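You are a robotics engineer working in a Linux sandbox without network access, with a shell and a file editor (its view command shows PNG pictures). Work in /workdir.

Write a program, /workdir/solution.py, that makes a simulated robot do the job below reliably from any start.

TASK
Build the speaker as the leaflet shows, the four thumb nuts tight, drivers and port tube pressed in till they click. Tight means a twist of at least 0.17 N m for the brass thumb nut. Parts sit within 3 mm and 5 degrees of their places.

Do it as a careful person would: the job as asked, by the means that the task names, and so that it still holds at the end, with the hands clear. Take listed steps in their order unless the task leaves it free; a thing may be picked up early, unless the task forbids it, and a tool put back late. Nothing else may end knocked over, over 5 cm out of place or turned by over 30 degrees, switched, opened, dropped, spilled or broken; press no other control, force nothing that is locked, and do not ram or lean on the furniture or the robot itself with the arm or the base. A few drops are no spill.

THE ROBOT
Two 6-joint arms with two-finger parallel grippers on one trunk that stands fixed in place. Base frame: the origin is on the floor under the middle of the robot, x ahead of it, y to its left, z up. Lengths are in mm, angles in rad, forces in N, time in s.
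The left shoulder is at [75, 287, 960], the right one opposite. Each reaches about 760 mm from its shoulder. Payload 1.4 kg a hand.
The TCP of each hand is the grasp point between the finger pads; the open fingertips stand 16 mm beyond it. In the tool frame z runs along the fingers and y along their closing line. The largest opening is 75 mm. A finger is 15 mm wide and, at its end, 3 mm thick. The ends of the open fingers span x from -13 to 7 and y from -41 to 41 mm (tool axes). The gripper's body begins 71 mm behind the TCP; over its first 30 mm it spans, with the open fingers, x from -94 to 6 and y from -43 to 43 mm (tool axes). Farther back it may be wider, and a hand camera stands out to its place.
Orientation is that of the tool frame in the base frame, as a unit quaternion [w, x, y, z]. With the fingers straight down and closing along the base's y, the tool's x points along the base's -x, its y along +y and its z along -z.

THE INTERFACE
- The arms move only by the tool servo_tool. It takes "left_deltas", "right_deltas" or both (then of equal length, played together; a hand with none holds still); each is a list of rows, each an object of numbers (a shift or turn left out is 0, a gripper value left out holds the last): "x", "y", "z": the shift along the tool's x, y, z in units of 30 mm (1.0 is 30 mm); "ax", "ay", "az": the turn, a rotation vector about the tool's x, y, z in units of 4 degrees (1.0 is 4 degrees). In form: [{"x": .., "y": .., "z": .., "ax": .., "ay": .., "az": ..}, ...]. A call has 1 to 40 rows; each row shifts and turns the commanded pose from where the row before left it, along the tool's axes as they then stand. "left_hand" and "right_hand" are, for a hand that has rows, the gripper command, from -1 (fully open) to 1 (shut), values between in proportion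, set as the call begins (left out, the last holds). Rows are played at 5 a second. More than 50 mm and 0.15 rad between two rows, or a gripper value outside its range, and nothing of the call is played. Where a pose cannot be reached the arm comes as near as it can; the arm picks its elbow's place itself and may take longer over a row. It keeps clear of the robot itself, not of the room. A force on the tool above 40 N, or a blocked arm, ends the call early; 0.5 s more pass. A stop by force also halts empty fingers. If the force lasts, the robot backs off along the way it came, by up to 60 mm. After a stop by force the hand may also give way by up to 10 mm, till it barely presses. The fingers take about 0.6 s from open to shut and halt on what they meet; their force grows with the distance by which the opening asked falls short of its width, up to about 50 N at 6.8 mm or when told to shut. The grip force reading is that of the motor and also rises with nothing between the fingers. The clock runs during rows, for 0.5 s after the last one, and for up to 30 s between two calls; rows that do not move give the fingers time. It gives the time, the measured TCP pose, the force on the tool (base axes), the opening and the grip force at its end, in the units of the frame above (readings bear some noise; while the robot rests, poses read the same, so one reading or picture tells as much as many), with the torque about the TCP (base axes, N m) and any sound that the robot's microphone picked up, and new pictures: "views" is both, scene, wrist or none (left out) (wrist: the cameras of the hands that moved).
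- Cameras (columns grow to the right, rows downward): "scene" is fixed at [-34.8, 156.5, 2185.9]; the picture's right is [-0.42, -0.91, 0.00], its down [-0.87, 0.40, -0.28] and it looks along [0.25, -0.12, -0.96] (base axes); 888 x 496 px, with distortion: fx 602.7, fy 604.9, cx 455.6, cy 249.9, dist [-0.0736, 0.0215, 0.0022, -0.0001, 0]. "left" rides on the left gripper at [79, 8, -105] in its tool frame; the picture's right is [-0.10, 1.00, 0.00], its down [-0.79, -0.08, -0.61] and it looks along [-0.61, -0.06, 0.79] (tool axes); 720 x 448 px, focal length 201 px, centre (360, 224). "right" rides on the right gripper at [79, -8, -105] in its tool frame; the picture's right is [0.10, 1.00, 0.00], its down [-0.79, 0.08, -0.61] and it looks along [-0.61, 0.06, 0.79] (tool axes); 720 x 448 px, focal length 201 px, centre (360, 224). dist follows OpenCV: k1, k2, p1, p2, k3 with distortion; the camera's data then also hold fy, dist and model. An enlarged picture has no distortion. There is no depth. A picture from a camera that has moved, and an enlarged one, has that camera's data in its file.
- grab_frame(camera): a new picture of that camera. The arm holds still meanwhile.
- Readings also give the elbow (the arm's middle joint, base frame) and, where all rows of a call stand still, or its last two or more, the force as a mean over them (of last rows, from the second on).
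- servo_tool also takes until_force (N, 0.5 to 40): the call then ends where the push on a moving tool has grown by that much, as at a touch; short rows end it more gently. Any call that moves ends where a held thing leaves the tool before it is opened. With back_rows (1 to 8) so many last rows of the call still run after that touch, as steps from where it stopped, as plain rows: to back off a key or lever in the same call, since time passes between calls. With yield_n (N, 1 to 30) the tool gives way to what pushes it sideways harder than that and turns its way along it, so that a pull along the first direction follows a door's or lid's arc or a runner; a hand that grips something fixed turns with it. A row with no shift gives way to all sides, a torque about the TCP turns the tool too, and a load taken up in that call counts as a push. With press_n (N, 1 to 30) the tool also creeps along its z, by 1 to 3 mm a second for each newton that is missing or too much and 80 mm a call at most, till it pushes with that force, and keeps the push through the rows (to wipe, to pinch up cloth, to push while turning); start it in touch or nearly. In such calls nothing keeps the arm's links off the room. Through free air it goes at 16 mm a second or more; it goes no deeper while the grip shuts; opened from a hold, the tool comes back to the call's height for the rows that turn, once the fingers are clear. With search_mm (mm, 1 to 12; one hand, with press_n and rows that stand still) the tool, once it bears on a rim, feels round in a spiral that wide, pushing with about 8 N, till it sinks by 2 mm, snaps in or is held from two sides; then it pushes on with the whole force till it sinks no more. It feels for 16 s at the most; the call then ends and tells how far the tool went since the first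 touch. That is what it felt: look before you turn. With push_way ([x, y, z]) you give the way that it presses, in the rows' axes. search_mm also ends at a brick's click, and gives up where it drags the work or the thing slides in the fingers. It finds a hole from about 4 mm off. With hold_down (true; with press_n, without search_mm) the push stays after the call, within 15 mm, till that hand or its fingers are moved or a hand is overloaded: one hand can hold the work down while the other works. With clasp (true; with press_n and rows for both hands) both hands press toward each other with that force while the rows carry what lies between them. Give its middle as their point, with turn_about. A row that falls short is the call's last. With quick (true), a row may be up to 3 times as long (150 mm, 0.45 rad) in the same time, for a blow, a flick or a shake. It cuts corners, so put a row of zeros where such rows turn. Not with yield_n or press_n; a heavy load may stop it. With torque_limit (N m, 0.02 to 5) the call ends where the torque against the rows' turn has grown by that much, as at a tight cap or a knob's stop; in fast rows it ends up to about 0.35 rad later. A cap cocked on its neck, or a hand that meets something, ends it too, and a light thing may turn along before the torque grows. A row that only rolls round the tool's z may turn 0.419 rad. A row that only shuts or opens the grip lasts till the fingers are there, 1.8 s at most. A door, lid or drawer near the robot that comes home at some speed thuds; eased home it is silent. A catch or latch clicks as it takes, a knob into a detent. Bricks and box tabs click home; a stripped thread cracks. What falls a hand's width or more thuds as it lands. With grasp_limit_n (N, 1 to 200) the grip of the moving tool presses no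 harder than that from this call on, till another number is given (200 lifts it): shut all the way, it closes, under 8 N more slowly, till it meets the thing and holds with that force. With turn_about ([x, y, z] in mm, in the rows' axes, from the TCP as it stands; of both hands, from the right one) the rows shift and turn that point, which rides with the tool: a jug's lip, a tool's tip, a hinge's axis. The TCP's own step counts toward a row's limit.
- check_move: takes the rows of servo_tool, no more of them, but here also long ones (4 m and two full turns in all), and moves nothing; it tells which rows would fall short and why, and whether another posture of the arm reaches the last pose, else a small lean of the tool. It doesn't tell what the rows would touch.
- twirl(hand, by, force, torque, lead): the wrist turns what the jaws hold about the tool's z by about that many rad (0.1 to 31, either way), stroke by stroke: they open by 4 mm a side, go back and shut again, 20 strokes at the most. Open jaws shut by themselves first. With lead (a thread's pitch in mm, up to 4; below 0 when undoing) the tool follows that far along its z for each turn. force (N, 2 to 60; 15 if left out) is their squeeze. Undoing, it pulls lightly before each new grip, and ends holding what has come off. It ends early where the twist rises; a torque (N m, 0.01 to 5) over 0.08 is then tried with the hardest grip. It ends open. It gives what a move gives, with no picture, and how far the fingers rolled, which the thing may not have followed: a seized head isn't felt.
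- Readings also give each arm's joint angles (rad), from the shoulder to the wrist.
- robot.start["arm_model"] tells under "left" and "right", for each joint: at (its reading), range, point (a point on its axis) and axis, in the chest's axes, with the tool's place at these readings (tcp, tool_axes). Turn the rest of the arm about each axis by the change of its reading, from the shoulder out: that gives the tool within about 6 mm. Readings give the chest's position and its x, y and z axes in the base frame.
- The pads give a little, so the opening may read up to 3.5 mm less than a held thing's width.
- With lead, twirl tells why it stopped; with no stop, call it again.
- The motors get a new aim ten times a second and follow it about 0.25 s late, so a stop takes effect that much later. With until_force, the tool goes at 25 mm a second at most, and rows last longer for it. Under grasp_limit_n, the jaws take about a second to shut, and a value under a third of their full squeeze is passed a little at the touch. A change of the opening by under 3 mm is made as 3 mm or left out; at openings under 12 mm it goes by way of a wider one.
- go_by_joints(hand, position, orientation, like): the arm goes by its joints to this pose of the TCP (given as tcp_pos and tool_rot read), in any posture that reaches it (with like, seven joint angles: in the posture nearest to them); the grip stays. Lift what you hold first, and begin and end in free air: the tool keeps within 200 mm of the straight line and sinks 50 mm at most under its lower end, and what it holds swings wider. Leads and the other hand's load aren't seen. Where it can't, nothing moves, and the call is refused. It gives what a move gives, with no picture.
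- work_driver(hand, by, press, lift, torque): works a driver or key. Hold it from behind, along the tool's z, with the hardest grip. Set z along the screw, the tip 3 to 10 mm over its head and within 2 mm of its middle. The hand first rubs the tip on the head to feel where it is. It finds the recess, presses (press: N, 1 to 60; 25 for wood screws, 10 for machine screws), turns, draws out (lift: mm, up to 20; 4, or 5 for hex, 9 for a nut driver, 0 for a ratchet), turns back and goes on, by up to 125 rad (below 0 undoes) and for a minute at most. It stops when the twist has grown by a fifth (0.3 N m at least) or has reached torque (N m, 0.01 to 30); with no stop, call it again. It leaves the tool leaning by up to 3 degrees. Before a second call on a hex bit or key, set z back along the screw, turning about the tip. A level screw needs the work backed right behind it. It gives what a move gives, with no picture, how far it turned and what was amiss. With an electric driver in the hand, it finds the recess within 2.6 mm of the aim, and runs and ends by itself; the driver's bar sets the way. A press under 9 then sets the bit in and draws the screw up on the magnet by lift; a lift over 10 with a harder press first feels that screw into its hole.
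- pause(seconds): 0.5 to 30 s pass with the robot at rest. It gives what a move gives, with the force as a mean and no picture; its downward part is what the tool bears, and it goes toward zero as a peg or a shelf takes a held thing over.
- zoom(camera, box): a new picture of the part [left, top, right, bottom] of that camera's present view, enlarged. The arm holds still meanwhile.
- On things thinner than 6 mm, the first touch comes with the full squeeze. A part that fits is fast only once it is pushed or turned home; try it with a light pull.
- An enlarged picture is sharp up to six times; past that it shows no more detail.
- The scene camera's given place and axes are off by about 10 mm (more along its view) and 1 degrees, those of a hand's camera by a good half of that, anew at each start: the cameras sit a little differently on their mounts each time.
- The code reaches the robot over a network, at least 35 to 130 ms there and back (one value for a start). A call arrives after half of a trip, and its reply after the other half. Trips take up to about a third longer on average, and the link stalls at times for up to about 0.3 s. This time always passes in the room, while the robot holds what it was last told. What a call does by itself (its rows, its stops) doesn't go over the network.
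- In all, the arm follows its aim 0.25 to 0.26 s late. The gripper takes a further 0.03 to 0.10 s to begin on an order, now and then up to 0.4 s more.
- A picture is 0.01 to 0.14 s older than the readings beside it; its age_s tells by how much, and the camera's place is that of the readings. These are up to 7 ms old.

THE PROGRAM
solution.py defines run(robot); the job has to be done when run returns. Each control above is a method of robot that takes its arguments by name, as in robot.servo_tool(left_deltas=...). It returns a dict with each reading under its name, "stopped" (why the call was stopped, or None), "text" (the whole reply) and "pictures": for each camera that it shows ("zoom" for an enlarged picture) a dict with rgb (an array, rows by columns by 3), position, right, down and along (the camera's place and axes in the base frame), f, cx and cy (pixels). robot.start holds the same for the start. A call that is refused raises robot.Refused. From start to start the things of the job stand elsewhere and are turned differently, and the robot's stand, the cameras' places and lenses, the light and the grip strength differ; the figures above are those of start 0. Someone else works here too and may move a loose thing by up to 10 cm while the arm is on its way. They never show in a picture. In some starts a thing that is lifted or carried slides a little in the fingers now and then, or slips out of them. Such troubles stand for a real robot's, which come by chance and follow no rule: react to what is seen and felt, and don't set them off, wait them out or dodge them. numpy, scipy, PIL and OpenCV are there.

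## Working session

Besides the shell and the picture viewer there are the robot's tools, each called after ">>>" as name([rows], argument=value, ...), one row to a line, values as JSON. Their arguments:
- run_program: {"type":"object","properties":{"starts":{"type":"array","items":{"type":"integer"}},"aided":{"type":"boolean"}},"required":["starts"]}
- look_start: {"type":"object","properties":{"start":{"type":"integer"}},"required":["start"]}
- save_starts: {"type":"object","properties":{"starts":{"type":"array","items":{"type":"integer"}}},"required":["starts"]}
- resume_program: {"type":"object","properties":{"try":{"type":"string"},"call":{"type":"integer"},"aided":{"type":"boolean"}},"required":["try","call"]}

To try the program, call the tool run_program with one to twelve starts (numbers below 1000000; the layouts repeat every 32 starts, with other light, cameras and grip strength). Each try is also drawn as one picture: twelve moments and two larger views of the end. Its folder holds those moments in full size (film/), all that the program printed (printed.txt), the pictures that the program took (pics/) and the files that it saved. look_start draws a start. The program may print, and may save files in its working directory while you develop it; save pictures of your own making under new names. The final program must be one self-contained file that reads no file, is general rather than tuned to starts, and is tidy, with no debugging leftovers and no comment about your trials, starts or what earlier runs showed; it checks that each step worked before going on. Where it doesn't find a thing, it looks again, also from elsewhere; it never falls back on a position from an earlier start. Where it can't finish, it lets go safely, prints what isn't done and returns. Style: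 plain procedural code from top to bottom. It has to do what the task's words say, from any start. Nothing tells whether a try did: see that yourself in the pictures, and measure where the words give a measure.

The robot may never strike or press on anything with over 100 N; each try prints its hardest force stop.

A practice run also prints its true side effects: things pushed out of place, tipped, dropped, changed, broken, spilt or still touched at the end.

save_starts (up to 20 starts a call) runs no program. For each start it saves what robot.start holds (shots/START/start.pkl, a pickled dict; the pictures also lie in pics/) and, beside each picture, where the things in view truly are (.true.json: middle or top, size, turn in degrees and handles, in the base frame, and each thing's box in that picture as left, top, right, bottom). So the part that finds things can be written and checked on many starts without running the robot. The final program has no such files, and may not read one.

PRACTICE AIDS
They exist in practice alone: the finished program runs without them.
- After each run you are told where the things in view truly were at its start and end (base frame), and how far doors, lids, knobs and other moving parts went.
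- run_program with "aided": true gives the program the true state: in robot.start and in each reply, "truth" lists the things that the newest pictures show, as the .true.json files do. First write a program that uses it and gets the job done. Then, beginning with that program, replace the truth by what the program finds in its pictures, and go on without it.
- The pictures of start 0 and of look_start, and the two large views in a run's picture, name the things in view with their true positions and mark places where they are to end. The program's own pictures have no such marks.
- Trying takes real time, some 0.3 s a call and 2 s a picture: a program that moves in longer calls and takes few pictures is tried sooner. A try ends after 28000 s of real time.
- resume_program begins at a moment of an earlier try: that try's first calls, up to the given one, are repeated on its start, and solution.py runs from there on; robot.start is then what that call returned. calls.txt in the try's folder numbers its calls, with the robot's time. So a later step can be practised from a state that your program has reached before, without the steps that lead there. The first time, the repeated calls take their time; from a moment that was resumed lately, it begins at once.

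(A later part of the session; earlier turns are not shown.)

>>> run_program(starts=[400,401,402,403,404,405,406,407,408,409,410,411], aided=false)

```text
start 400: the program ran to its end; ended at 1265 s after 563 calls; force stops 0; side effects: none; picture: runs/057_start400/film.png
truly, at the start (base frame, mm): speaker cabinet middle [426.0, -41.0, 794.0], turned 22.0 degrees; crossover middle [412.0, 207.0, 767.0], turned 56.0 degrees; window brace middle [393.0, 366.0, 782.0], turned -88.0 degrees; damping pad middle [314.0, 338.0, 768.0], turned 2.0 degrees; damping pad middle [329.0, 191.0, 768.0], turned 141.0 degrees; speaker baffle middle [514.0, 285.0, 768.0], turned -88.0 degrees; woofer middle [454.0, -305.0, 768.0], turned -110.0 degrees; woofer middle [427.0, -426.0, 768.0], turned 179.0 degrees; tweeter middle [332.0, -277.0, 761.0], turned -86.0 degrees; port tube middle [552.0, -374.0, 765.0], turned -46.0 degrees; brass thumb nut middle [559.0, -203.0, 747.0], turned -107.0 degrees; brass thumb nut middle [452.0, -213.0, 747.0], turned -95.0 degrees; brass thumb nut middle [484.0, -475.0, 755.0], turned 34.0 degrees; brass thumb nut middle [421.0, -369.0, 755.0], turned 72.0 degrees; cabinet parts board middle [426.0, 282.0, 753.0], turned -88.0 degrees; driver parts board middle [442.0, -372.0, 746.0], turned -91.0 degrees
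truly, at the end (base frame, mm): speaker cabinet middle [322.0, -13.0, 794.0], turned -90.0 degrees; crossover middle [322.0, 23.0, 769.0], turned -90.0 degrees; window brace middle [322.0, -19.0, 789.0], turned -180.0 degrees; damping pad middle [321.0, -70.0, 775.0], turned -90.0 degrees; damping pad middle [320.0, 72.0, 775.0], turned 90.0 degrees; speaker baffle middle [323.0, -22.0, 831.0], turned -90.0 degrees; woofer middle [323.0, 61.0, 826.0], turned -6.0 degrees; woofer middle [323.0, -53.0, 826.0], turned 170.0 degrees; tweeter middle [323.0, 4.0, 833.0], turned 44.0 degrees; port tube middle [323.0, -114.0, 819.0], turned 67.0 degrees; brass thumb nut middle [282.0, 103.0, 844.0], turned 53.0 degrees; brass thumb nut middle [363.0, -145.0, 844.0], turned 169.0 degrees; brass thumb nut middle [362.0, 103.0, 844.0], turned -76.0 degrees; brass thumb nut middle [283.0, -145.0, 844.0], turned 106.0 degrees; cabinet parts board middle [426.0, 282.0, 753.0], turned -88.0 degrees; driver parts board middle [442.0, -372.0, 746.0], turned -91.0 degrees
The speaker is built.

start 401: the program ran to its end; ended at 1446 s after 662 calls; force stops 0; side effects: none; picture: runs/057_start401/film.png
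truly, at the start (base frame, mm): speaker cabinet middle [379.0, -23.0, 794.0], turned -79.0 degrees; crossover middle [402.0, 231.0, 768.0], turned -119.0 degrees; window brace middle [401.0, 381.0, 782.0], turned -90.0 degrees; damping pad middle [320.0, 309.0, 768.0], turned -102.0 degrees; damping pad middle [320.0, 236.0, 768.0], turned 0.0 degrees; speaker baffle middle [518.0, 295.0, 768.0], turned -90.0 degrees; woofer middle [554.0, -257.0, 768.0], turned 34.0 degrees; woofer middle [505.0, -367.0, 768.0], turned -102.0 degrees; tweeter middle [456.0, -297.0, 761.0], turned -86.0 degrees; port tube middle [358.0, -393.0, 765.0], turned -8.0 degrees; brass thumb nut middle [533.0, -150.0, 747.0], turned 40.0 degrees; brass thumb nut middle [367.0, -278.0, 755.0], turned -13.0 degrees; brass thumb nut middle [300.0, -290.0, 755.0], turned 170.0 degrees; brass thumb nut middle [574.0, -443.0, 755.0], turned 83.0 degrees; cabinet parts board middle [430.0, 295.0, 753.0], turned -90.0 degrees; driver parts board middle [445.0, -362.0, 746.0], turned -90.0 degrees
truly, at the end (base frame, mm): speaker cabinet middle [377.0, -24.0, 794.0], turned -78.0 degrees; crossover middle [369.0, 12.0, 769.0], turned -78.0 degrees; window brace middle [378.0, -31.0, 789.0], turned -168.0 degrees; damping pad middle [388.0, -81.0, 775.0], turned -79.0 degrees; damping pad middle [358.0, 59.0, 775.0], turned -79.0 degrees; speaker baffle middle [379.0, -33.0, 831.0], turned -78.0 degrees; woofer middle [362.0, 49.0, 826.0], turned 81.0 degrees; woofer middle [385.0, -63.0, 826.0], turned 5.0 degrees; tweeter middle [373.0, -7.0, 833.0], turned 15.0 degrees; port tube middle [397.0, -123.0, 819.0], turned 25.0 degrees; brass thumb nut middle [443.0, -146.0, 844.0], turned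 -4.0 degrees; brass thumb nut middle [315.0, 81.0, 844.0], turned 84.0 degrees; brass thumb nut middle [364.0, -162.0, 844.0], turned 143.0 degrees; brass thumb nut middle [393.0, 97.0, 844.0], turned 123.0 degrees; cabinet parts board middle [431.0, 295.0, 753.0], turned -90.0 degrees; driver parts board middle [445.0, -362.0, 746.0], turned -90.0 degrees
The speaker is built.

start 402: the program ran to its end; ended at 1398 s after 628 calls; force stops 0; side effects: none; picture: runs/057_start402/film.png
truly, at the start (base frame, mm): speaker cabinet middle [389.0, 114.0, 794.0], turned 9.0 degrees; crossover middle [365.0, 264.0, 765.0], turned -31.0 degrees; window brace middle [365.0, 471.0, 782.0], turned -89.0 degrees; damping pad middle [278.0, 418.0, 768.0], turned -91.0 degrees; damping pad middle [288.0, 325.0, 768.0], turned 1.0 degrees; speaker baffle middle [484.0, 389.0, 768.0], turned -89.0 degrees; woofer middle [410.0, -145.0, 768.0], turned -120.0 degrees; woofer middle [364.0, -375.0, 768.0], turned -87.0 degrees; tweeter middle [531.0, -104.0, 753.0], turned -14.0 degrees; port tube middle [527.0, -369.0, 764.0], turned 10.0 degrees; brass thumb nut middle [343.0, -191.0, 755.0], turned -110.0 degrees; brass thumb nut middle [262.0, -102.0, 747.0], turned -53.0 degrees; brass thumb nut middle [329.0, -308.0, 755.0], turned 105.0 degrees; brass thumb nut middle [289.0, -379.0, 755.0], turned -22.0 degrees; driver parts board middle [395.0, -262.0, 746.0], turned -90.0 degrees; cabinet parts board middle [396.0, 387.0, 753.0], turned -89.0 degrees
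truly, at the end (base frame, mm): speaker cabinet middle [345.0, 67.0, 794.0], turned -106.0 degrees; crossover middle [355.0, 102.0, 769.0], turned -106.0 degrees; window brace middle [344.0, 61.0, 789.0], turned 165.0 degrees; damping pad middle [330.0, 10.0, 775.0], turned -106.0 degrees; damping pad middle [367.0, 149.0, 775.0], turned 75.0 degrees; speaker baffle middle [343.0, 58.0, 831.0], turned -106.0 degrees; woofer middle [365.0, 138.0, 826.0], turned -101.0 degrees; woofer middle [335.0, 28.0, 826.0], turned -72.0 degrees; tweeter middle [350.0, 83.0, 833.0], turned 46.0 degrees; port tube middle [318.0, -30.0, 819.0], turned -44.0 degrees; brass thumb nut middle [338.0, 189.0, 844.0], turned -92.0 degrees; brass thumb nut middle [348.0, -71.0, 844.0], turned -161.0 degrees; brass thumb nut middle [271.0, -50.0, 844.0], turned 117.0 degrees; brass thumb nut middle [415.0, 167.0, 844.0], turned 154.0 degrees; cabinet parts board middle [396.0, 387.0, 753.0], turned -89.0 degrees; driver parts board middle [395.0, -262.0, 746.0], turned -90.0 degrees
The speaker is built.

start 403: the program ran to its end; ended at 1505 s after 654 calls; force stops 0; side effects: none; picture: runs/057_start403/film.png
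truly, at the start (base frame, mm): speaker cabinet middle [479.0, 52.0, 794.0], turned 164.0 degrees; crossover middle [405.0, 228.0, 763.0], turned 48.0 degrees; window brace middle [465.0, 467.0, 782.0], turned -90.0 degrees; damping pad middle [381.0, 467.0, 768.0], turned 97.0 degrees; damping pad middle [397.0, 393.0, 768.0], turned -172.0 degrees; speaker baffle middle [583.0, 382.0, 768.0], turned -90.0 degrees; woofer middle [625.0, -101.0, 760.0], turned 176.0 degrees; woofer middle [535.0, -348.0, 768.0], turned 67.0 degrees; tweeter middle [670.0, -192.0, 753.0], turned 30.0 degrees; port tube middle [476.0, -237.0, 765.0], turned 167.0 degrees; brass thumb nut middle [573.0, -226.0, 755.0], turned 124.0 degrees; brass thumb nut middle [469.0, -181.0, 755.0], turned 66.0 degrees; brass thumb nut middle [639.0, -361.0, 755.0], turned -172.0 degrees; brass thumb nut middle [456.0, -313.0, 755.0], turned -115.0 degrees; cabinet parts board middle [495.0, 382.0, 753.0], turned -90.0 degrees; driver parts board middle [495.0, -262.0, 746.0], turned -90.0 degrees
truly, at the end (base frame, mm): speaker cabinet middle [355.0, 37.0, 794.0], turned -91.0 degrees; crossover middle [355.0, 74.0, 769.0], turned -91.0 degrees; window brace middle [354.0, 31.0, 789.0], turned 180.0 degrees; damping pad middle [353.0, -21.0, 775.0], turned 90.0 degrees; damping pad middle [354.0, 123.0, 775.0], turned 89.0 degrees; speaker baffle middle [355.0, 29.0, 831.0], turned -91.0 degrees; woofer middle [356.0, 112.0, 826.0], turned 17.0 degrees; woofer middle [355.0, -2.0, 826.0], turned 137.0 degrees; tweeter middle [355.0, 55.0, 833.0], turned 86.0 degrees; port tube middle [354.0, -63.0, 819.0], turned -139.0 degrees; brass thumb nut middle [316.0, 154.0, 844.0], turned 146.0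 degrees; brass thumb nut middle [392.0, -96.0, 844.0], turned -10.0 degrees; brass thumb nut middle [396.0, 152.0, 844.0], turned -86.0 degrees; brass thumb nut middle [312.0, -94.0, 844.0], turned 176.0 degrees; cabinet parts board middle [495.0, 382.0, 753.0], turned -90.0 degrees
The speaker is built.

start 404: the program ran to its end; ended at 1436 s after 617 calls; force stops 0; side effects: none; picture: runs/057_start404/film.png
truly, at the start (base frame, mm): speaker cabinet middle [378.0, -33.0, 794.0], turned -14.0 degrees; crossover middle [333.0, 260.0, 767.0], turned 76.0 degrees; window brace middle [346.0, 417.0, 782.0], turned -92.0 degrees; damping pad middle [276.0, 350.0, 768.0], turned -169.0 degrees; damping pad middle [261.0, 275.0, 768.0], turned -2.0 degrees; speaker baffle middle [461.0, 327.0, 768.0], turned -92.0 degrees; woofer middle [513.0, -231.0, 768.0], turned -23.0 degrees; woofer middle [350.0, -374.0, 768.0], turned 14.0 degrees; tweeter middle [423.0, -230.0, 761.0], turned 179.0 degrees; port tube middle [475.0, -331.0, 765.0], turned 73.0 degrees; brass thumb nut middle [273.0, -269.0, 755.0], turned -104.0 degrees; brass thumb nut middle [319.0, -208.0, 755.0], turned 5.0 degrees; brass thumb nut middle [317.0, -455.0, 755.0], turned -74.0 degrees; brass thumb nut middle [489.0, -401.0, 755.0], turned -65.0 degrees; driver parts board middle [382.0, -333.0, 746.0], turned -89.0 degrees; cabinet parts board middle [373.0, 331.0, 753.0], turned -92.0 degrees
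truly, at the end (base frame, mm): speaker cabinet middle [334.0, 38.0, 794.0], turned -90.0 degrees; crossover middle [335.0, 75.0, 769.0], turned -91.0 degrees; window brace middle [335.0, 31.0, 789.0], turned 179.0 degrees; damping pad middle [333.0, -19.0, 775.0], turned -91.0 degrees; damping pad middle [335.0, 124.0, 775.0], turned -90.0 degrees; speaker baffle middle [335.0, 29.0, 831.0], turned -90.0 degrees; woofer middle [335.0, 112.0, 826.0], turned 0.0 degrees; woofer middle [334.0, -2.0, 826.0], turned -18.0 degrees; tweeter middle [335.0, 55.0, 833.0], turned -169.0 degrees; port tube middle [334.0, -63.0, 819.0], turned 62.0 degrees; brass thumb nut middle [295.0, 154.0, 844.0], turned 126.0 degrees; brass thumb nut middle [373.0, -94.0, 844.0], turned -69.0 degrees; brass thumb nut middle [293.0, -94.0, 844.0], turned -40.0 degrees; brass thumb nut middle [375.0, 154.0, 844.0], turned -5.0 degrees; cabinet parts board middle [373.0, 331.0, 753.0], turned -92.0 degrees; driver parts board middle [382.0, -333.0, 746.0], turned -89.0 degrees
the damping pad has slid in the hand; trying again
The speaker is built.

start 405: the program ran to its end; ended at 1544 s after 711 calls; force stops 0; side effects: none; picture: runs/057_start405/film.png
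truly, at the start (base frame, mm): speaker cabinet middle [370.0, -79.0, 794.0], turned -178.0 degrees; crossover middle [355.0, 94.0, 767.0], turned -108.0 degrees; window brace middle [356.0, 248.0, 782.0], turned -92.0 degrees; damping pad middle [275.0, 226.0, 768.0], turned -2.0 degrees; damping pad middle [278.0, 92.0, 768.0], turned 149.0 degrees; speaker baffle middle [471.0, 158.0, 768.0], turned -92.0 degrees; woofer middle [522.0, -359.0, 768.0], turned 44.0 degrees; woofer middle [325.0, -494.0, 768.0], turned 160.0 degrees; tweeter middle [511.0, -217.0, 753.0], turned -57.0 degrees; port tube middle [377.0, -400.0, 765.0], turned -14.0 degrees; brass thumb nut middle [300.0, -286.0, 755.0], turned 7.0 degrees; brass thumb nut middle [364.0, -220.0, 747.0], turned 44.0 degrees; brass thumb nut middle [518.0, -465.0, 755.0], turned -95.0 degrees; brass thumb nut middle [248.0, -297.0, 755.0], turned -41.0 degrees; purple plug middle [502.0, 414.0, 747.0], turned -90.0 degrees; blue plug middle [502.0, 444.0, 747.0], turned -90.0 degrees
truly, at the end (base frame, mm): speaker cabinet middle [396.0, -77.0, 794.0], turned -179.0 degrees; crossover middle [433.0, -76.0, 769.0], turned -179.0 degrees; window brace middle [390.0, -76.0, 789.0], turned -89.0 degrees; damping pad middle [337.0, -77.0, 775.0], turned 1.0 degrees; damping pad middle [482.0, -73.0, 775.0], turned -179.0 degrees; speaker baffle middle [388.0, -77.0, 831.0], turned -179.0 degrees; woofer middle [471.0, -75.0, 826.0], turned -126.0 degrees; woofer middle [357.0, -77.0, 826.0], turned -29.0 degrees; tweeter middle [414.0, -76.0, 833.0], turned -56.0 degrees; port tube middle [296.0, -79.0, 819.0], turned 70.0 degrees; brass thumb nut middle [512.0, -34.0, 844.0], turned -137.0 degrees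; brass thumb nut middle [265.0, -119.0, 844.0], turned 21.0 degrees; brass thumb nut middle [513.0, -114.0, 844.0], turned -104.0 degrees; brass thumb nut middle [264.0, -39.0, 844.0], turned 164.0 degrees; driver parts board middle [395.0, -412.0, 746.0], turned -90.0 degrees; blue plug middle [502.0, 444.0, 747.0], turned -90.0 degrees
stopped in row 6 (right hand): the held thing left the tool; the commanded pose is now the measured one; trying again
stopped in row 5 (right hand): the held thing left the tool; the commanded pose is now the measured one; trying again
The speaker is built.

start 406: the program ran to its end; ended at 1575 s after 712 calls; force stops 0; side effects: none; picture: runs/057_start406/film.png
truly, at the start (base frame, mm): speaker cabinet middle [425.0, 101.0, 794.0], turned -5.0 degrees; crossover middle [381.0, 337.0, 767.0], turned -177.0 degrees; window brace middle [419.0, 487.0, 782.0], turned -97.0 degrees; damping pad middle [342.0, 514.0, 768.0], turned -31.0 degrees; damping pad middle [330.0, 403.0, 768.0], turned 84.0 degrees; speaker baffle middle [526.0, 389.0, 768.0], turned -97.0 degrees; woofer middle [560.0, -152.0, 768.0], turned 60.0 degrees; woofer middle [442.0, -275.0, 768.0], turned -89.0 degrees; tweeter middle [335.0, -17.0, 753.0], turned -10.0 degrees; port tube middle [550.0, -244.0, 765.0], turned 164.0 degrees; brass thumb nut middle [417.0, -121.0, 755.0], turned -156.0 degrees; brass thumb nut middle [454.0, -179.0, 755.0], turned -55.0 degrees; brass thumb nut middle [536.0, -334.0, 755.0], turned -174.0 degrees; brass thumb nut middle [304.0, -283.0, 755.0], turned 21.0 degrees; cabinet parts board middle [439.0, 399.0, 753.0], turned -97.0 degrees; driver parts board middle [441.0, -215.0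, 746.0], turned -89.0 degrees
truly, at the end (base frame, mm): speaker cabinet middle [385.0, 113.0, 794.0], turned -61.0 degrees; crossover middle [367.0, 145.0, 769.0], turned -61.0 degrees; window brace middle [387.0, 108.0, 789.0], turned -151.0 degrees; damping pad middle [411.0, 62.0, 775.0], turned -61.0 degrees; damping pad middle [342.0, 188.0, 775.0], turned 118.0 degrees; speaker baffle middle [388.0, 105.0, 831.0], turned -61.0 degrees; woofer middle [348.0, 178.0, 826.0], turned -44.0 degrees; woofer middle [403.0, 78.0, 826.0], turned -24.0 degrees; tweeter middle [376.0, 128.0, 833.0], turned 91.0 degrees; port tube middle [433.0, 25.0, 819.0], turned -73.0 degrees; brass thumb nut middle [484.0, 17.0, 844.0], turned -102.0 degrees; brass thumb nut middle [294.0, 195.0, 844.0], turned 88.0 degrees; brass thumb nut middle [364.0, 234.0, 844.0], turned -108.0 degrees; brass thumb nut middle [414.0, -22.0, 844.0], turned 176.0 degrees; cabinet parts board middle [439.0, 399.0, 753.0], turned -97.0 degrees
the damping pad is off its place; trying again
The speaker is built.

start 407: the program ran to its end; ended at 1806 s after 751 calls; force stops 0; side effects: none; picture: runs/057_start407/film.png
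truly, at the start (base frame, mm): speaker cabinet middle [470.0, -86.0, 794.0], turned -93.0 degrees; crossover middle [404.0, 159.0, 768.0], turned -59.0 degrees; window brace middle [407.0, 310.0, 782.0], turned -89.0 degrees; damping pad middle [326.0, 266.0, 768.0], turned 84.0 degrees; damping pad middle [330.0, 164.0, 768.0], turned 1.0 degrees; speaker baffle middle [527.0, 227.0, 768.0], turned -89.0 degrees; woofer middle [337.0, -202.0, 760.0], turned 39.0 degrees; woofer middle [445.0, -522.0, 768.0], turned -9.0 degrees; tweeter middle [435.0, -296.0, 761.0], turned -130.0 degrees; port tube middle [569.0, -520.0, 765.0], turned -78.0 degrees; brass thumb nut middle [628.0, -332.0, 747.0], turned 40.0 degrees; brass thumb nut middle [507.0, -313.0, 755.0], turned -31.0 degrees; brass thumb nut middle [273.0, -427.0, 750.0], turned 22.0 degrees; brass thumb nut middle [417.0, -398.0, 755.0], turned -172.0 degrees; driver parts board middle [443.0, -412.0, 746.0], turned -90.0 degrees; cabinet parts board middle [439.0, 226.0, 753.0], turned -89.0 degrees
truly, at the end (base frame, mm): speaker cabinet middle [407.0, -69.0, 794.0], turned -75.0 degrees; crossover middle [397.0, -33.0, 769.0], turned -75.0 degrees; window brace middle [409.0, -75.0, 789.0], turned 15.0 degrees; damping pad middle [423.0, -124.0, 775.0], turned -74.0 degrees; damping pad middle [384.0, 14.0, 775.0], turned 105.0 degrees; speaker baffle middle [409.0, -76.0, 831.0], turned -75.0 degrees; woofer middle [387.0, 4.0, 826.0], turned -172.0 degrees; woofer middle [417.0, -106.0, 826.0], turned 92.0 degrees; tweeter middle [402.0, -51.0, 833.0], turned 13.0 degrees; port tube middle [433.0, -165.0, 819.0], turned -121.0 degrees; brass thumb nut middle [403.0, -207.0, 844.0], turned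 43.0 degrees; brass thumb nut middle [480.0, -185.0, 844.0], turned 10.0 degrees; brass thumb nut middle [415.0, 54.0, 844.0], turned -50.0 degrees; brass thumb nut middle [338.0, 33.0, 844.0], turned -60.0 degrees; driver parts board middle [443.0, -412.0, 746.0], turned -90.0 degrees; cabinet parts board middle [439.0, 226.0, 753.0], turned -89.0 degrees
The speaker is built.

start 408: the program ran to its end; ended at 1585 s after 692 calls; force stops 0; side effects: none; picture: runs/057_start408/film.png
truly, at the start (base frame, mm): speaker cabinet middle [538.0, -33.0, 794.0], turned -174.0 degrees; crossover middle [526.0, 158.0, 766.0], turned -2.0 degrees; window brace middle [515.0, 317.0, 782.0], turned -90.0 degrees; damping pad middle [444.0, 337.0, 768.0], turned -127.0 degrees; damping pad middle [445.0, 204.0, 768.0], turned -39.0 degrees; speaker baffle middle [633.0, 232.0, 768.0], turned -90.0 degrees; woofer middle [581.0, -198.0, 760.0], turned 107.0 degrees; woofer middle [653.0, -492.0, 768.0], turned 127.0 degrees; tweeter middle [451.0, -245.0, 753.0], turned 88.0 degrees; port tube middle [560.0, -425.0, 765.0], turned -11.0 degrees; brass thumb nut middle [511.0, -256.0, 747.0], turned -176.0 degrees; brass thumb nut middle [534.0, -357.0, 755.0], turned 62.0 degrees; brass thumb nut middle [486.0, -538.0, 755.0], turned -168.0 degrees; brass thumb nut middle [610.0, -409.0, 755.0], turned -123.0 degrees; cabinet parts board middle [545.0, 232.0, 753.0], turned -90.0 degrees; driver parts board middle [552.0, -434.0, 746.0], turned -91.0 degrees
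truly, at the end (base frame, mm): speaker cabinet middle [415.0, -58.0, 794.0], turned -90.0 degrees; crossover middle [415.0, -22.0, 769.0], turned -90.0 degrees; window brace middle [415.0, -64.0, 789.0], turned -180.0 degrees; damping pad middle [416.0, -117.0, 775.0], turned -90.0 degrees; damping pad middle [415.0, 28.0, 775.0], turned -90.0 degrees; speaker baffle middle [415.0, -66.0, 831.0], turned -90.0 degrees; woofer middle [415.0, 17.0, 826.0], turned 2.0 degrees; woofer middle [415.0, -97.0, 826.0], turned -71.0 degrees; tweeter middle [415.0, -40.0, 833.0], turned -136.0 degrees; port tube middle [416.0, -158.0, 819.0], turned -130.0 degrees; brass thumb nut middle [456.0, -190.0, 844.0], turned 112.0 degrees; brass thumb nut middle [375.0, 58.0, 844.0], turned -125.0 degrees; brass thumb nut middle [455.0, 58.0, 844.0], turned -152.0 degrees; brass thumb nut middle [376.0, -190.0, 844.0], turned -137.0 degrees
the damping pad is off its place; trying again
the damping pad has slid in the hand; trying again
The speaker is built.

start 409: the program ran to its end; ended at 1687 s after 741 calls; force stops 0; side effects: none; picture: runs/057_start409/film.png
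truly, at the start (base frame, mm): speaker cabinet middle [492.0, -14.0, 794.0], turned -96.0 degrees; crossover middle [515.0, 216.0, 766.0], turned 121.0 degrees; window brace middle [515.0, 383.0, 782.0], turned -91.0 degrees; damping pad middle [426.0, 396.0, 768.0], turned 104.0 degrees; damping pad middle [448.0, 244.0, 768.0], turned 0.0 degrees; speaker baffle middle [632.0, 296.0, 768.0], turned -91.0 degrees; woofer middle [635.0, -282.0, 768.0], turned -90.0 degrees; woofer middle [572.0, -420.0, 768.0], turned -177.0 degrees; tweeter middle [483.0, -307.0, 761.0], turned 176.0 degrees; port tube middle [509.0, -415.0, 765.0], turned 10.0 degrees; brass thumb nut middle [719.0, -288.0, 747.0], turned 18.0 degrees; brass thumb nut middle [709.0, -174.0, 747.0], turned 24.0 degrees; brass thumb nut middle [404.0, -324.0, 755.0], turned -1.0 degrees; brass thumb nut middle [414.0, -398.0, 755.0], turned -64.0 degrees; driver parts board middle [545.0, -362.0, 746.0], turned -90.0 degrees
truly, at the end (base frame, mm): speaker cabinet middle [403.0, 14.0, 794.0], turned -91.0 degrees; crossover middle [403.0, 51.0, 769.0], turned -91.0 degrees; window brace middle [402.0, 7.0, 789.0], turned 179.0 degrees; damping pad middle [401.0, -44.0, 775.0], turned 88.0 degrees; damping pad middle [402.0, 99.0, 775.0], turned -91.0 degrees; speaker baffle middle [403.0, 5.0, 831.0], turned -91.0 degrees; woofer middle [405.0, 88.0, 826.0], turned -34.0 degrees; woofer middle [403.0, -26.0, 826.0], turned -122.0 degrees; tweeter middle [404.0, 31.0, 833.0], turned -112.0 degrees; port tube middle [401.0, -87.0, 819.0], turned 154.0 degrees; brass thumb nut middle [445.0, 129.0, 844.0], turned 42.0 degrees; brass thumb nut middle [360.0, -118.0, 844.0], turned 88.0 degrees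; brass thumb nut middle [440.0, -119.0, 844.0], turned -21.0 degrees; brass thumb nut middle [365.0, 130.0, 844.0], turned -16.0 degrees
the damping pad is off its place; trying again
The speaker is built.

start 410: the program ran to its end; ended at 1496 s after 647 calls; force stops 0; side effects: none; picture: runs/057_start410/film.png
truly, at the start (base frame, mm): speaker cabinet middle [454.0, -67.0, 794.0], turned 163.0 degrees; crossover middle [423.0, 126.0, 764.0], turned 111.0 degrees; window brace middle [414.0, 312.0, 782.0], turned -89.0 degrees; damping pad middle [334.0, 286.0, 768.0], turned 1.0 degrees; damping pad middle [328.0, 138.0, 768.0], turned -151.0 degrees; speaker baffle middle [533.0, 228.0, 768.0], turned -89.0 degrees; woofer middle [577.0, -339.0, 768.0], turned -49.0 degrees; woofer middle [329.0, -436.0, 768.0], turned -12.0 degrees; tweeter middle [554.0, -226.0, 753.0], turned 144.0 degrees; port tube middle [307.0, -518.0, 767.0], turned 149.0 degrees; brass thumb nut middle [392.0, -250.0, 747.0], turned -61.0 degrees; brass thumb nut middle [310.0, -372.0, 755.0], turned 67.0 degrees; brass thumb nut middle [275.0, -291.0, 750.0], turned -24.0 degrees; brass thumb nut middle [428.0, -437.0, 755.0], turned -22.0 degrees; cabinet parts board middle [445.0, 227.0, 753.0], turned -89.0 degrees; driver parts board middle [445.0, -412.0, 746.0], turned -90.0 degrees
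truly, at the end (base frame, mm): speaker cabinet middle [325.0, -60.0, 794.0], turned -94.0 degrees; crossover middle [328.0, -23.0, 769.0], turned -94.0 degrees; window brace middle [325.0, -65.0, 789.0], turned 176.0 degrees; damping pad middle [322.0, -119.0, 775.0], turned 86.0 degrees; damping pad middle [332.0, 25.0, 775.0], turned 86.0 degrees; speaker baffle middle [325.0, -68.0, 831.0], turned -94.0 degrees; woofer middle [331.0, 15.0, 826.0], turned 18.0 degrees; woofer middle [323.0, -99.0, 826.0], turned 125.0 degrees; tweeter middle [327.0, -42.0, 833.0], turned -177.0 degrees; port tube middle [319.0, -160.0, 819.0], turned 87.0 degrees; brass thumb nut middle [356.0, -194.0, 844.0], turned 105.0 degrees; brass thumb nut middle [276.0, -189.0, 844.0], turned -90.0 degrees; brass thumb nut middle [293.0, 59.0, 844.0], turned -116.0 degrees; brass thumb nut middle [373.0, 53.0, 844.0], turned -40.0 degrees; driver parts board middle [445.0, -412.0, 746.0], turned -90.0 degrees; cabinet parts board middle [445.0, 227.0, 753.0], turned -89.0 degrees
The speaker is built.

start 411: the program ran to its end; ended at 1087 s after 402 calls; force stops 0; side effects: none; picture: runs/057_start411/film.png
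truly, at the start (base frame, mm): speaker cabinet middle [419.0, -48.0, 794.0], turned -169.0 degrees; crossover middle [409.0, 115.0, 765.0], turned -144.0 degrees; window brace middle [426.0, 321.0, 782.0], turned -91.0 degrees; damping pad middle [328.0, 314.0, 768.0], turned -167.0 degrees; damping pad middle [342.0, 178.0, 768.0], turned -1.0 degrees; speaker baffle middle [542.0, 233.0, 768.0], turned -91.0 degrees; woofer middle [562.0, -304.0, 768.0], turned 118.0 degrees; woofer middle [308.0, -463.0, 768.0], turned -43.0 degrees; tweeter middle [382.0, -298.0, 761.0], turned 9.0 degrees; port tube middle [564.0, -513.0, 765.0], turned -106.0 degrees; brass thumb nut middle [468.0, -300.0, 755.0], turned 9.0 degrees; brass thumb nut middle [373.0, -374.0, 755.0], turned -169.0 degrees; brass thumb nut middle [615.0, -442.0, 747.0], turned 90.0 degrees; brass thumb nut middle [368.0, -538.0, 755.0], turned -145.0 degrees; cabinet parts board middle [454.0, 235.0, 753.0], turned -91.0 degrees; purple plug middle [552.0, 414.0, 747.0], turned -90.0 degrees
truly, at the end (base frame, mm): speaker cabinet middle [319.0, -49.0, 794.0], turned -90.0 degrees; crossover middle [319.0, -12.0, 769.0], turned -91.0 degrees; window brace middle [319.0, -56.0, 789.0], turned 180.0 degrees; damping pad middle [318.0, -108.0, 775.0], turned -90.0 degrees; damping pad middle [319.0, 38.0, 775.0], turned -90.0 degrees; speaker baffle middle [319.0, -57.0, 831.0], turned -90.0 degrees; woofer middle [563.0, -288.0, 768.0], turned 114.0 degrees; woofer middle [308.0, -427.0, 768.0], turned -45.0 degrees; tweeter middle [387.0, -273.0, 761.0], turned 6.0 degrees; port tube middle [410.0, -513.0, 767.0], turned 58.0 degrees; brass thumb nut middle [358.0, -181.0, 850.0], turned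 -63.0 degrees; brass thumb nut middle [279.0, 67.0, 850.0], turned -21.0 degrees; brass thumb nut middle [645.0, -437.0, 747.0], turned 105.0 degrees; brass thumb nut middle [278.0, -181.0, 850.0], turned -114.0 degrees; driver parts board middle [442.0, -387.0, 746.0], turned -91.0 degrees; cabinet parts board middle [454.0, 235.0, 753.0], turned -91.0 degrees
Giving up: a thumb nut was not found
Not done: thumb nut, thumb nut, thumb nut, thumb nut, woofer, woofer, tweeter, port tube
```

View /workdir/runs/057_start411/film.png

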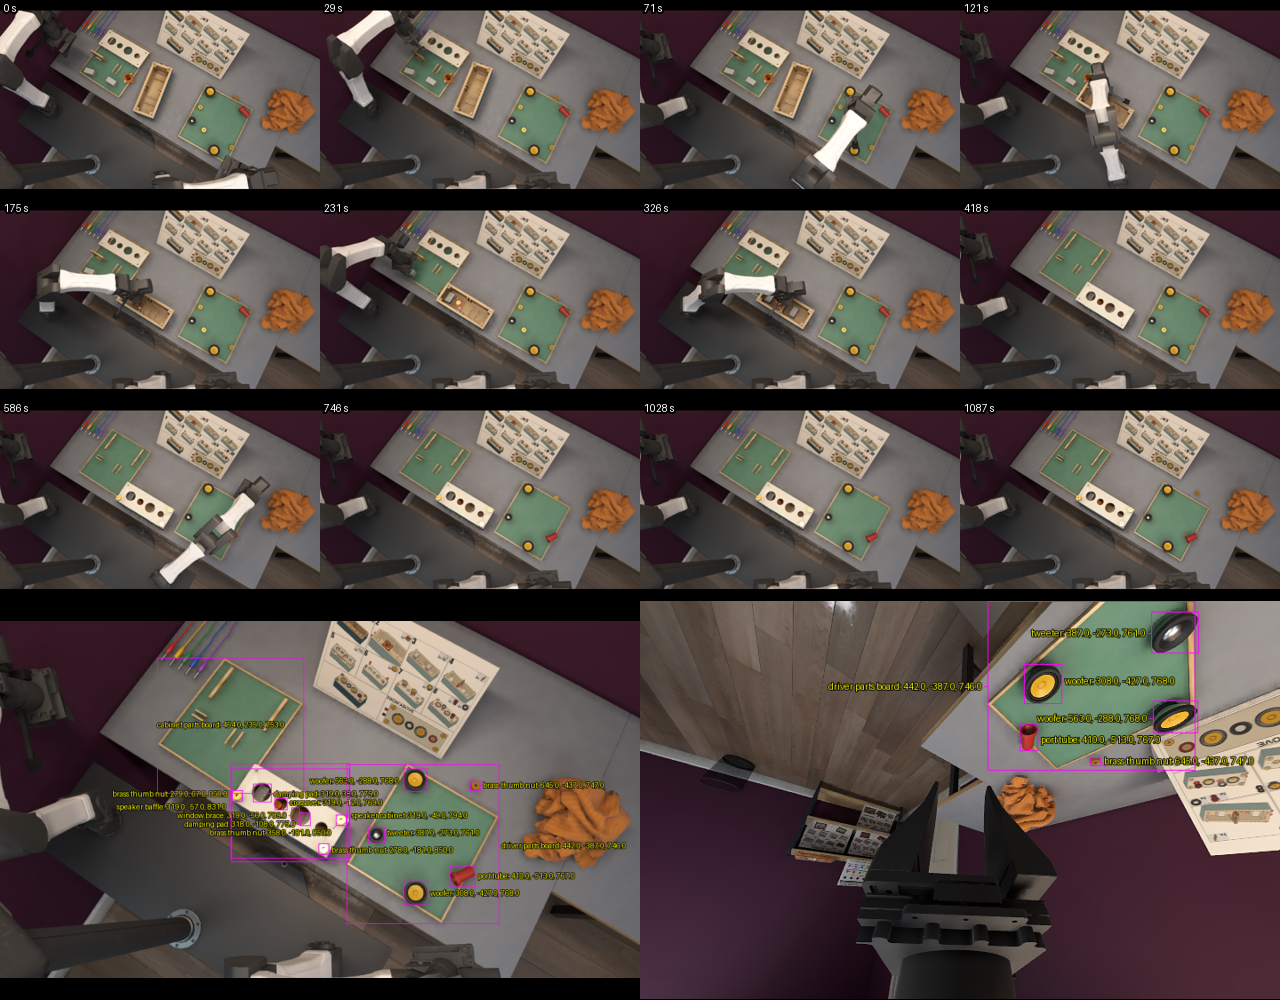

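```bash
cd /workdir; ls runs/057_start411 runs/057_start411/film; ls runs/057_start411/pics | wc -l; cat runs/057_start411/printed.txt; head -c 1500 runs/057_start411/calls.txt; cat dev/rp.py | head -80
```

```text
runs/057_start411:
calls.txt
film
film.png
pics
printed.txt
solution.py

runs/057_start411/film:
00_0s.png
01_29s.png
02_71s.png
03_121s.png
04_175s.png
05_231s.png
06_326s.png
07_418s.png
08_586s.png
09_746s.png
10_1028s.png
11_1087s.png
308
Giving up: a thumb nut was not found
Not done: thumb nut, thumb nut, thumb nut, thumb nut, woofer, woofer, tweeter, port tube
1 4.0 s servo_tool
2 8.1 s servo_tool
3 8.1 s zoom
4 9.6 s servo_tool
5 9.7 s zoom
6 13.5 s servo_tool
7 13.6 s zoom
8 19.5 s servo_tool
9 19.6 s zoom
10 24.2 s servo_tool
11 24.3 s zoom
12 28.7 s servo_tool
13 28.8 s zoom
14 34.4 s servo_tool
15 34.5 s zoom
16 38.8 s servo_tool
17 44.6 s servo_tool
18 44.6 s zoom
19 45.9 s servo_tool
20 46.0 s zoom
21 49.8 s servo_tool
22 49.9 s zoom
23 55.7 s servo_tool
24 55.8 s zoom
25 60.4 s servo_tool
26 60.5 s zoom
27 64.9 s servo_tool
28 65.0 s zoom
29 70.6 s servo_tool
30 70.7 s zoom
31 94.6 s servo_tool
32 94.6 s zoom
33 97.3 s servo_tool
34 97.3 s zoom
35 108.2 s servo_tool
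36 108.2 s zoom
37 108.4 s zoom
38 111.7 s servo_tool
39 112.9 s servo_tool
40 114.7 s servo_tool
41 119.3 s servo_tool
42 121.4 s servo_tool
43 123.8 s servo_tool
44 124.8 s servo_tool
45 126.4 s servo_tool
46 128.3 s servo_tool
47 128.4 s zoom
48 135.8 s servo_tool
49 135.8 s zoom
50 140.7 s servo_tool
51 140.8 s zoom
52 143.7 s servo_tool
53 149.7 s servo_tool
54 149.8 s zoom
55 150.0 s zoom
56 153.7 s servo_tool
57 154.8 s servo_tool
58 156.6 s servo_tool
59 161.4 s servo_tool
60 161.5 s zoom
61 161.6 s zoom
62 164.9 s servo_tool
63 164.9 s zoom
64 167.4 s servo_tool
65 168.9 s servo_tool
66 170.1 s servo_tool
67 171.3 s servo_tool
68 172.5 s servo_tool
69 175.0 s servo_tool
70 175.1 s zoom
71 175.2 s zoom
72 182.3 s servo_tool
73 182.4 s zoom
74 188.9 s servo_tool
75 189.0 s zoom
76 189.2 s zoom
77 192.5 s servo_tool
78 195.1 s servo_tool
79 196.9 s servo_timport pickle,glob,cv2,numpy as np
import lib
from lib import *
np.set_printoptions(precision=2, suppress=True, linewidth=220)
KINDS={k.name:k for k in list(vars(lib).values()) if isinstance(k,Record) and hasattr(k,'solids')}
_L={}
def log(run):
    if run not in _L:
        d=f'/workdir/runs/{run}'; L=pickle.load(open(d+'/log.pkl','rb'))
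        files=sorted((f for f in glob.glob(d+'/pics/*.png') if not f.split('/')[-1].startswith('000')),key=lambda f:int(f.split('/')[-1].split('_')[0]))
        E=[(i,e) for i,e in enumerate(L) if e['name']!='start' and e['pics']]
        files=(files[:-1] if run.startswith('038') else files)[-len(E):] if E else []
        for (i,e),f in zip(E,files): e['file']=f; e['i']=i
        _L[run]=L,[e for i,e in E]
    return _L[run]
def picture(e):
    p=dict(list(e['pics'].values())[0]); p['rgb']=cv2.imread(e['file'])[:,:,::-1].copy(); return p
def thaw(d):
    cell.lost={}; cell.bad_grasps=[]; d=pickle.loads(d); vars(cell).update(d); cell.lost=dict(cell.lost); cell.things=[Record(**{'inspected':False,**t,'kind':KINDS[t['kind']]}) for t in d['things']]
    cell.boards=[t for t in cell.things if t.kind is BOARD]; cell.cabinet=([t for t in cell.things if t.kind is CABINET]+[None])[0]
    if 'wall' not in d and cell.boards: cell.wall=cell.boards[1].pose[1,3]+968
    cell.lost={k:v if v.ndim==2 else shift(*v) for k,v in cell.lost.items()}
    cell.held=cell.things[d['heldi']] if d['heldi'] is not None else None
def restore(run,i): thaw(open(f'/workdir/runs/{run}/cp_%03d.pkl'%i,'rb').read())
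def make_view(h,p,w):
    real=lib.call; lib.call=lambda *a,**k:{'pictures':{'zoom':p}}
    v=take_view(h,(0,0,1,1)); lib.call=real
    if h!='scene': v.hand,v.opening,v.told=h,w,v.pose; locate_view(v)
    return v
def replay(run,i,world=True):
    """the view of call i, with the world as it was then"""
    e=log(run)[0][i]; h=e['kw']['camera']
    if world: thaw(e['world'])
    if h=='scene': return make_view(h,picture(e),0)
    v=make_view(h,picture(e),e['state'][h+'_width']); v.tool=v.pose@inv(true_mount(h,cell.flaws[h]))
    if world and cell.held: cell.held.pose=v.tool@cell.in_hand
    return v
def draw(view,things,im=None,col=(0,255,0),rad=14,hide=False):
    if im is None:
        im=np.ascontiguousarray((np.exp(view.log)-12).clip(0,255).astype('uint8')[:,:,::-1])
        cv2.drawContours(im,cv2.findContours(view.free,cv2.RETR_LIST,cv2.CHAIN_APPROX_NONE)[0],-1,(160,60,0),1)
    for t in things:
        if t.kind.edges is None: continue
        for name,ed in visible_edges(view,t.kind,t.pose,screens(t) if hide else []):
            for q in to_pixels(view,apply(t.pose,ed[:,:3])): cv2.circle(im,(int((q[0]-.5)*16),int((q[1]-.5)*16)),rad,col,-1,cv2.LINE_AA,4)
    return im
def sheet(ims,cols=2,scale=1,name='a.png'):
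    ims=[cv2.resize(i,None,fx=scale,fy=scale,interpolation=cv2.INTER_AREA) for i in ims]
    while len(ims)%cols: ims.append(ims[0]*0)
    cv2.imwrite(name,np.vstack([np.hstack(ims[i:i+cols]) for i in range(0,len(ims),cols)]))
def show(p): return '(%.1f %.1f %.1f y%.1f t%.1f)'%(*p[:3,3],heading(p),np.degrees(np.arccos(np.clip(abs(p[2,2]),-1,1))))
def diff(a,b):
    t=twist_between(a,b); return '[%.1f %.1f %.1f|%.1f %.1f %.1f]'%(*t[:3],*np.degrees(t[3:]))
def views(run,*calls,cols=2,scale=1):
    ims=[]
    for i in calls:
        v=replay(run,i); im=draw(v,[t for t in cell.things if t.kind is not BOARD],hide=True); cv2.putText(im,str(i),(5,20),0,0.6,(255,255,0),2); ims.append(im)
    sheet(ims,cols,scale)
def calls(run,a,b):
    L=log(run)[0]
    for i in range(a,b+1):
        e=L[i]; s=e['state']
        if e['name']!='servo_tool': print(i,e['name']); continue
        h='left' if 'left_deltas' in e['kw'] else 'right'; cell.readings=s; cell.flaws=e['flaws']
        print(i,'%.1f'%s['time_s'],h[0],len(e['kw'][h+'_deltas']),show(tool(h)),'w',s[h+'_width'],'F',*np.round(s[h+'_force']),'T',*s[h+'_wrist_torque'],'STOP' if e['r']['stopped'] else '')
```

```bash
cd /workdir && sed -n '195,402p' runs/057_start411/calls.txt | awk '{printf "%s:%s:%s ", $1,$2,substr($4,1,1)} END{print ""}'; ls runs/057_start411/pics | grep png | tr '\n' ' '
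```

```text
195:433.9:s 196:435.0:s 197:436.8:s 198:441.8:s 199:441.9:z 200:442.0:z 201:444.5:s 202:444.5:z 203:446.9:s 204:448.9:s 205:449.9:s 206:452.3:s 207:454.6:s 208:456.4:s 209:457.4:s 210:458.5:s 211:459.7:s 212:461.7:s 213:461.7:z 214:461.9:z 215:468.2:s 216:468.3:z 217:473.7:s 218:473.8:z 219:473.9:z 220:477.4:s 221:478.6:s 222:480.4:s 223:489.0:s 224:490.6:s 225:490.6:z 226:490.7:z 227:493.2:s 228:493.2:z 229:495.7:s 230:497.6:s 231:498.6:s 232:501.0:s 233:503.3:s 234:504.9:s 235:505.9:s 236:508.2:s 237:510.6:s 238:512.2:s 239:513.1:s 240:514.3:s 241:515.5:s 242:517.5:s 243:517.5:z 244:517.6:z 245:525.8:s 246:525.8:z 247:531.8:s 248:531.8:z 249:532.0:z 250:535.5:s 251:536.6:s 252:538.4:s 253:544.0:s 254:544.1:z 255:544.2:z 256:546.9:s 257:546.9:z 258:549.4:s 259:551.7:s 260:553.7:s 261:554.7:s 262:557.0:s 263:558.6:s 264:559.6:s 265:560.8:s 266:561.9:s 267:563.9:s 268:564.0:z 269:564.1:z 270:570.6:s 271:570.7:z 272:586.1:s 273:586.1:z 274:592.6:s 275:592.7:z 276:600.1:s 277:600.1:z 278:605.4:s 279:605.5:z 280:613.6:s 281:613.7:z 282:623.3:s 283:623.3:z 284:628.0:s 285:628.1:z 286:632.6:s 287:632.6:z 288:640.4:s 289:640.5:z 290:644.5:s 291:644.6:z 292:650.4:s 293:650.5:z 294:656.9:s 295:657.0:z 296:661.4:s 297:661.5:z 298:667.1:s 299:667.2:z 300:702.7:s 301:702.8:z 302:705.9:s 303:705.9:z 304:709.4:s 305:709.5:z 306:715.2:s 307:715.3:z 308:718.8:s 309:718.8:z 310:722.7:s 311:722.8:z 312:728.9:s 313:729.0:z 314:733.7:s 315:733.8:z 316:738.2:s 317:738.3:z 318:746.3:s 319:752.2:s 320:752.2:z 321:756.3:s 322:756.3:z 323:762.2:s 324:762.2:z 325:768.7:s 326:768.8:z 327:773.2:s 328:773.3:z 329:778.9:s 330:779.0:z 331:813.3:s 332:820.0:s 333:820.0:z 334:823.9:s 335:824.0:z 336:827.5:s 337:827.5:z 338:834.1:s 339:834.1:z 340:837.6:s 341:837.7:z 342:842.0:s 343:842.0:z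 344:850.1:s 345:850.1:z 346:854.0:s 347:854.0:z 348:859.9:s 349:859.9:z 350:864.6:s 351:864.6:z 352:869.1:s 353:869.2:z 354:874.8:s 355:874.9:z 356:909.9:s 357:909.9:z 358:916.6:s 359:924.2:s 360:924.3:z 361:929.2:s 362:929.3:z 363:939.9:s 364:945.5:s 365:945.6:z 366:951.3:s 367:951.4:z 368:956.5:s 369:956.5:z 370:964.4:s 371:969.4:s 372:969.4:z 373:973.3:s 374:973.3:z 375:979.2:s 376:979.2:z 377:983.9:s 378:983.9:z 379:988.4:s 380:988.4:z 381:994.1:s 382:994.1:z 383:1028.5:s 384:1035.1:s 385:1035.2:z 386:1041.7:s 387:1041.7:z 388:1047.4:s 389:1047.5:z 390:1055.4:s 391:1055.5:z 392:1063.0:s 393:1063.1:z 394:1068.2:s 395:1068.3:z 396:1075.2:s 397:1075.2:z 398:1082.3:s 399:1082.4:z 400:1083.6:s 401:1084.4:g 402:1087.0:s 
000_left.png 000_right.png 000_scene.png 004_zoom.png 006_zoom.png 009_zoom.png 012_zoom.png 014_zoom.png 017_zoom.png 020_zoom.png 024_zoom.png 026_zoom.png 029_zoom.png 032_zoom.png 034_zoom.png 037_zoom.png 040_zoom.png 043_zoom.png 045_zoom.png 048_zoom.png 049_zoom.png 062_zoom.png 065_zoom.png 067_zoom.png 071_zoom.png 072_zoom.png 078_zoom.png 079_zoom.png 082_zoom.png 090_zoom.png 091_zoom.png 093_zoom.png 096_zoom.png 097_zoom.png 103_zoom.png 104_zoom.png 106_zoom.png 114_zoom.png 115_zoom.png 117_zoom.png 120_zoom.png 121_zoom.png 127_zoom.png 128_zoom.png 130_zoom.png 138_zoom.png 139_zoom.png 141_zoom.png 143_zoom.png 144_zoom.png 150_zoom.png 151_zoom.png 153_zoom.png 177_zoom.png 178_zoom.png 180_zoom.png 181_zoom.png 182_zoom.png 186_zoom.png 187_zoom.png 188_zoom.png 190_zoom.png 193_zoom.png 194_zoom.png 200_zoom.png 201_zoom.png 203_zoom.png 220_zoom.png 223_zoom.png 227_zoom.png 228_zoom.png 234_zoom.png 235_zoom.png 237_zoom.png 248_zoom.png 249_zoom.png 252_zoom.png 254_zoom.png 255_zoom.png 261_zoom.png 262_zoom.png 265_zoom.png 280_zoom.png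 281_zoom.png 284_zoom.png 286_zoom.png 287_zoom.png 292_zoom.png 293_zoom.png 295_zoom.png 307_zoom.png 308_zoom.png 310_zoom.png 313_zoom.png 315_zoom.png 317_zoom.png 319_zoom.png 321_zoom.png 324_zoom.png 326_zoom.png 328_zoom.png 330_zoom.png 332_zoom.png 334_zoom.png 337_zoom.png 339_zoom.png 341_zoom.png 344_zoom.png 346_zoom.png 348_zoom.png 350_zoom.png 352_zoom.png 354_zoom.png 356_zoom.png 358_zoom.png 360_zoom.png 364_zoom.png 366_zoom.png 368_zoom.png 370_zoom.png 372_zoom.png 374_zoom.png 378_zoom.png 380_zoom.png 382_zoom.png 384_zoom.png 386_zoom.png 388_zoom.png 390_zoom.png 392_zoom.png 395_zoom.png 397_zoom.png 399_zoom.png 401_zoom.png 404_zoom.png 407_zoom.png 409_zoom.png 412_zoom.png 414_zoom.png 416_zoom.png 420_zoom.png 422_zoom.png 424_zoom.png 426_zoom.png 428_zoom.png 430_zoom.png 434_zoom.png 436_zoom.png 438_zoom.png 440_zoom.png 442_zoom.png 444_zoom.png 446_zoom.png 448_zoom.png 
```

```bash
cd /workdir && cat > dev/t1.py <<'E'
import cv2,numpy as np,sys
d=sys.argv[1]; ims=[]
for n in sys.argv[3:]:
    im=cv2.imread(f'/workdir/runs/{d}/pics/{n}_zoom.png'); im=cv2.resize(im,(480,299),interpolation=cv2.INTER_AREA); cv2.putText(im,n,(5,20),0,0.6,(255,255,0),2); ims.append(im)
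c=int(sys.argv[2])
while len(ims)%c: ims.append(ims[0]*0)
cv2.imwrite('/workdir/dev/a.png',np.vstack([np.hstack(ims[i:i+c]) for i in range(0,len(ims),c)]))
E
python3 dev/t1.py 057_start411 3 284 308 310 313 315 317 319 321 324 326 328 330
```

```text
(no output)
```

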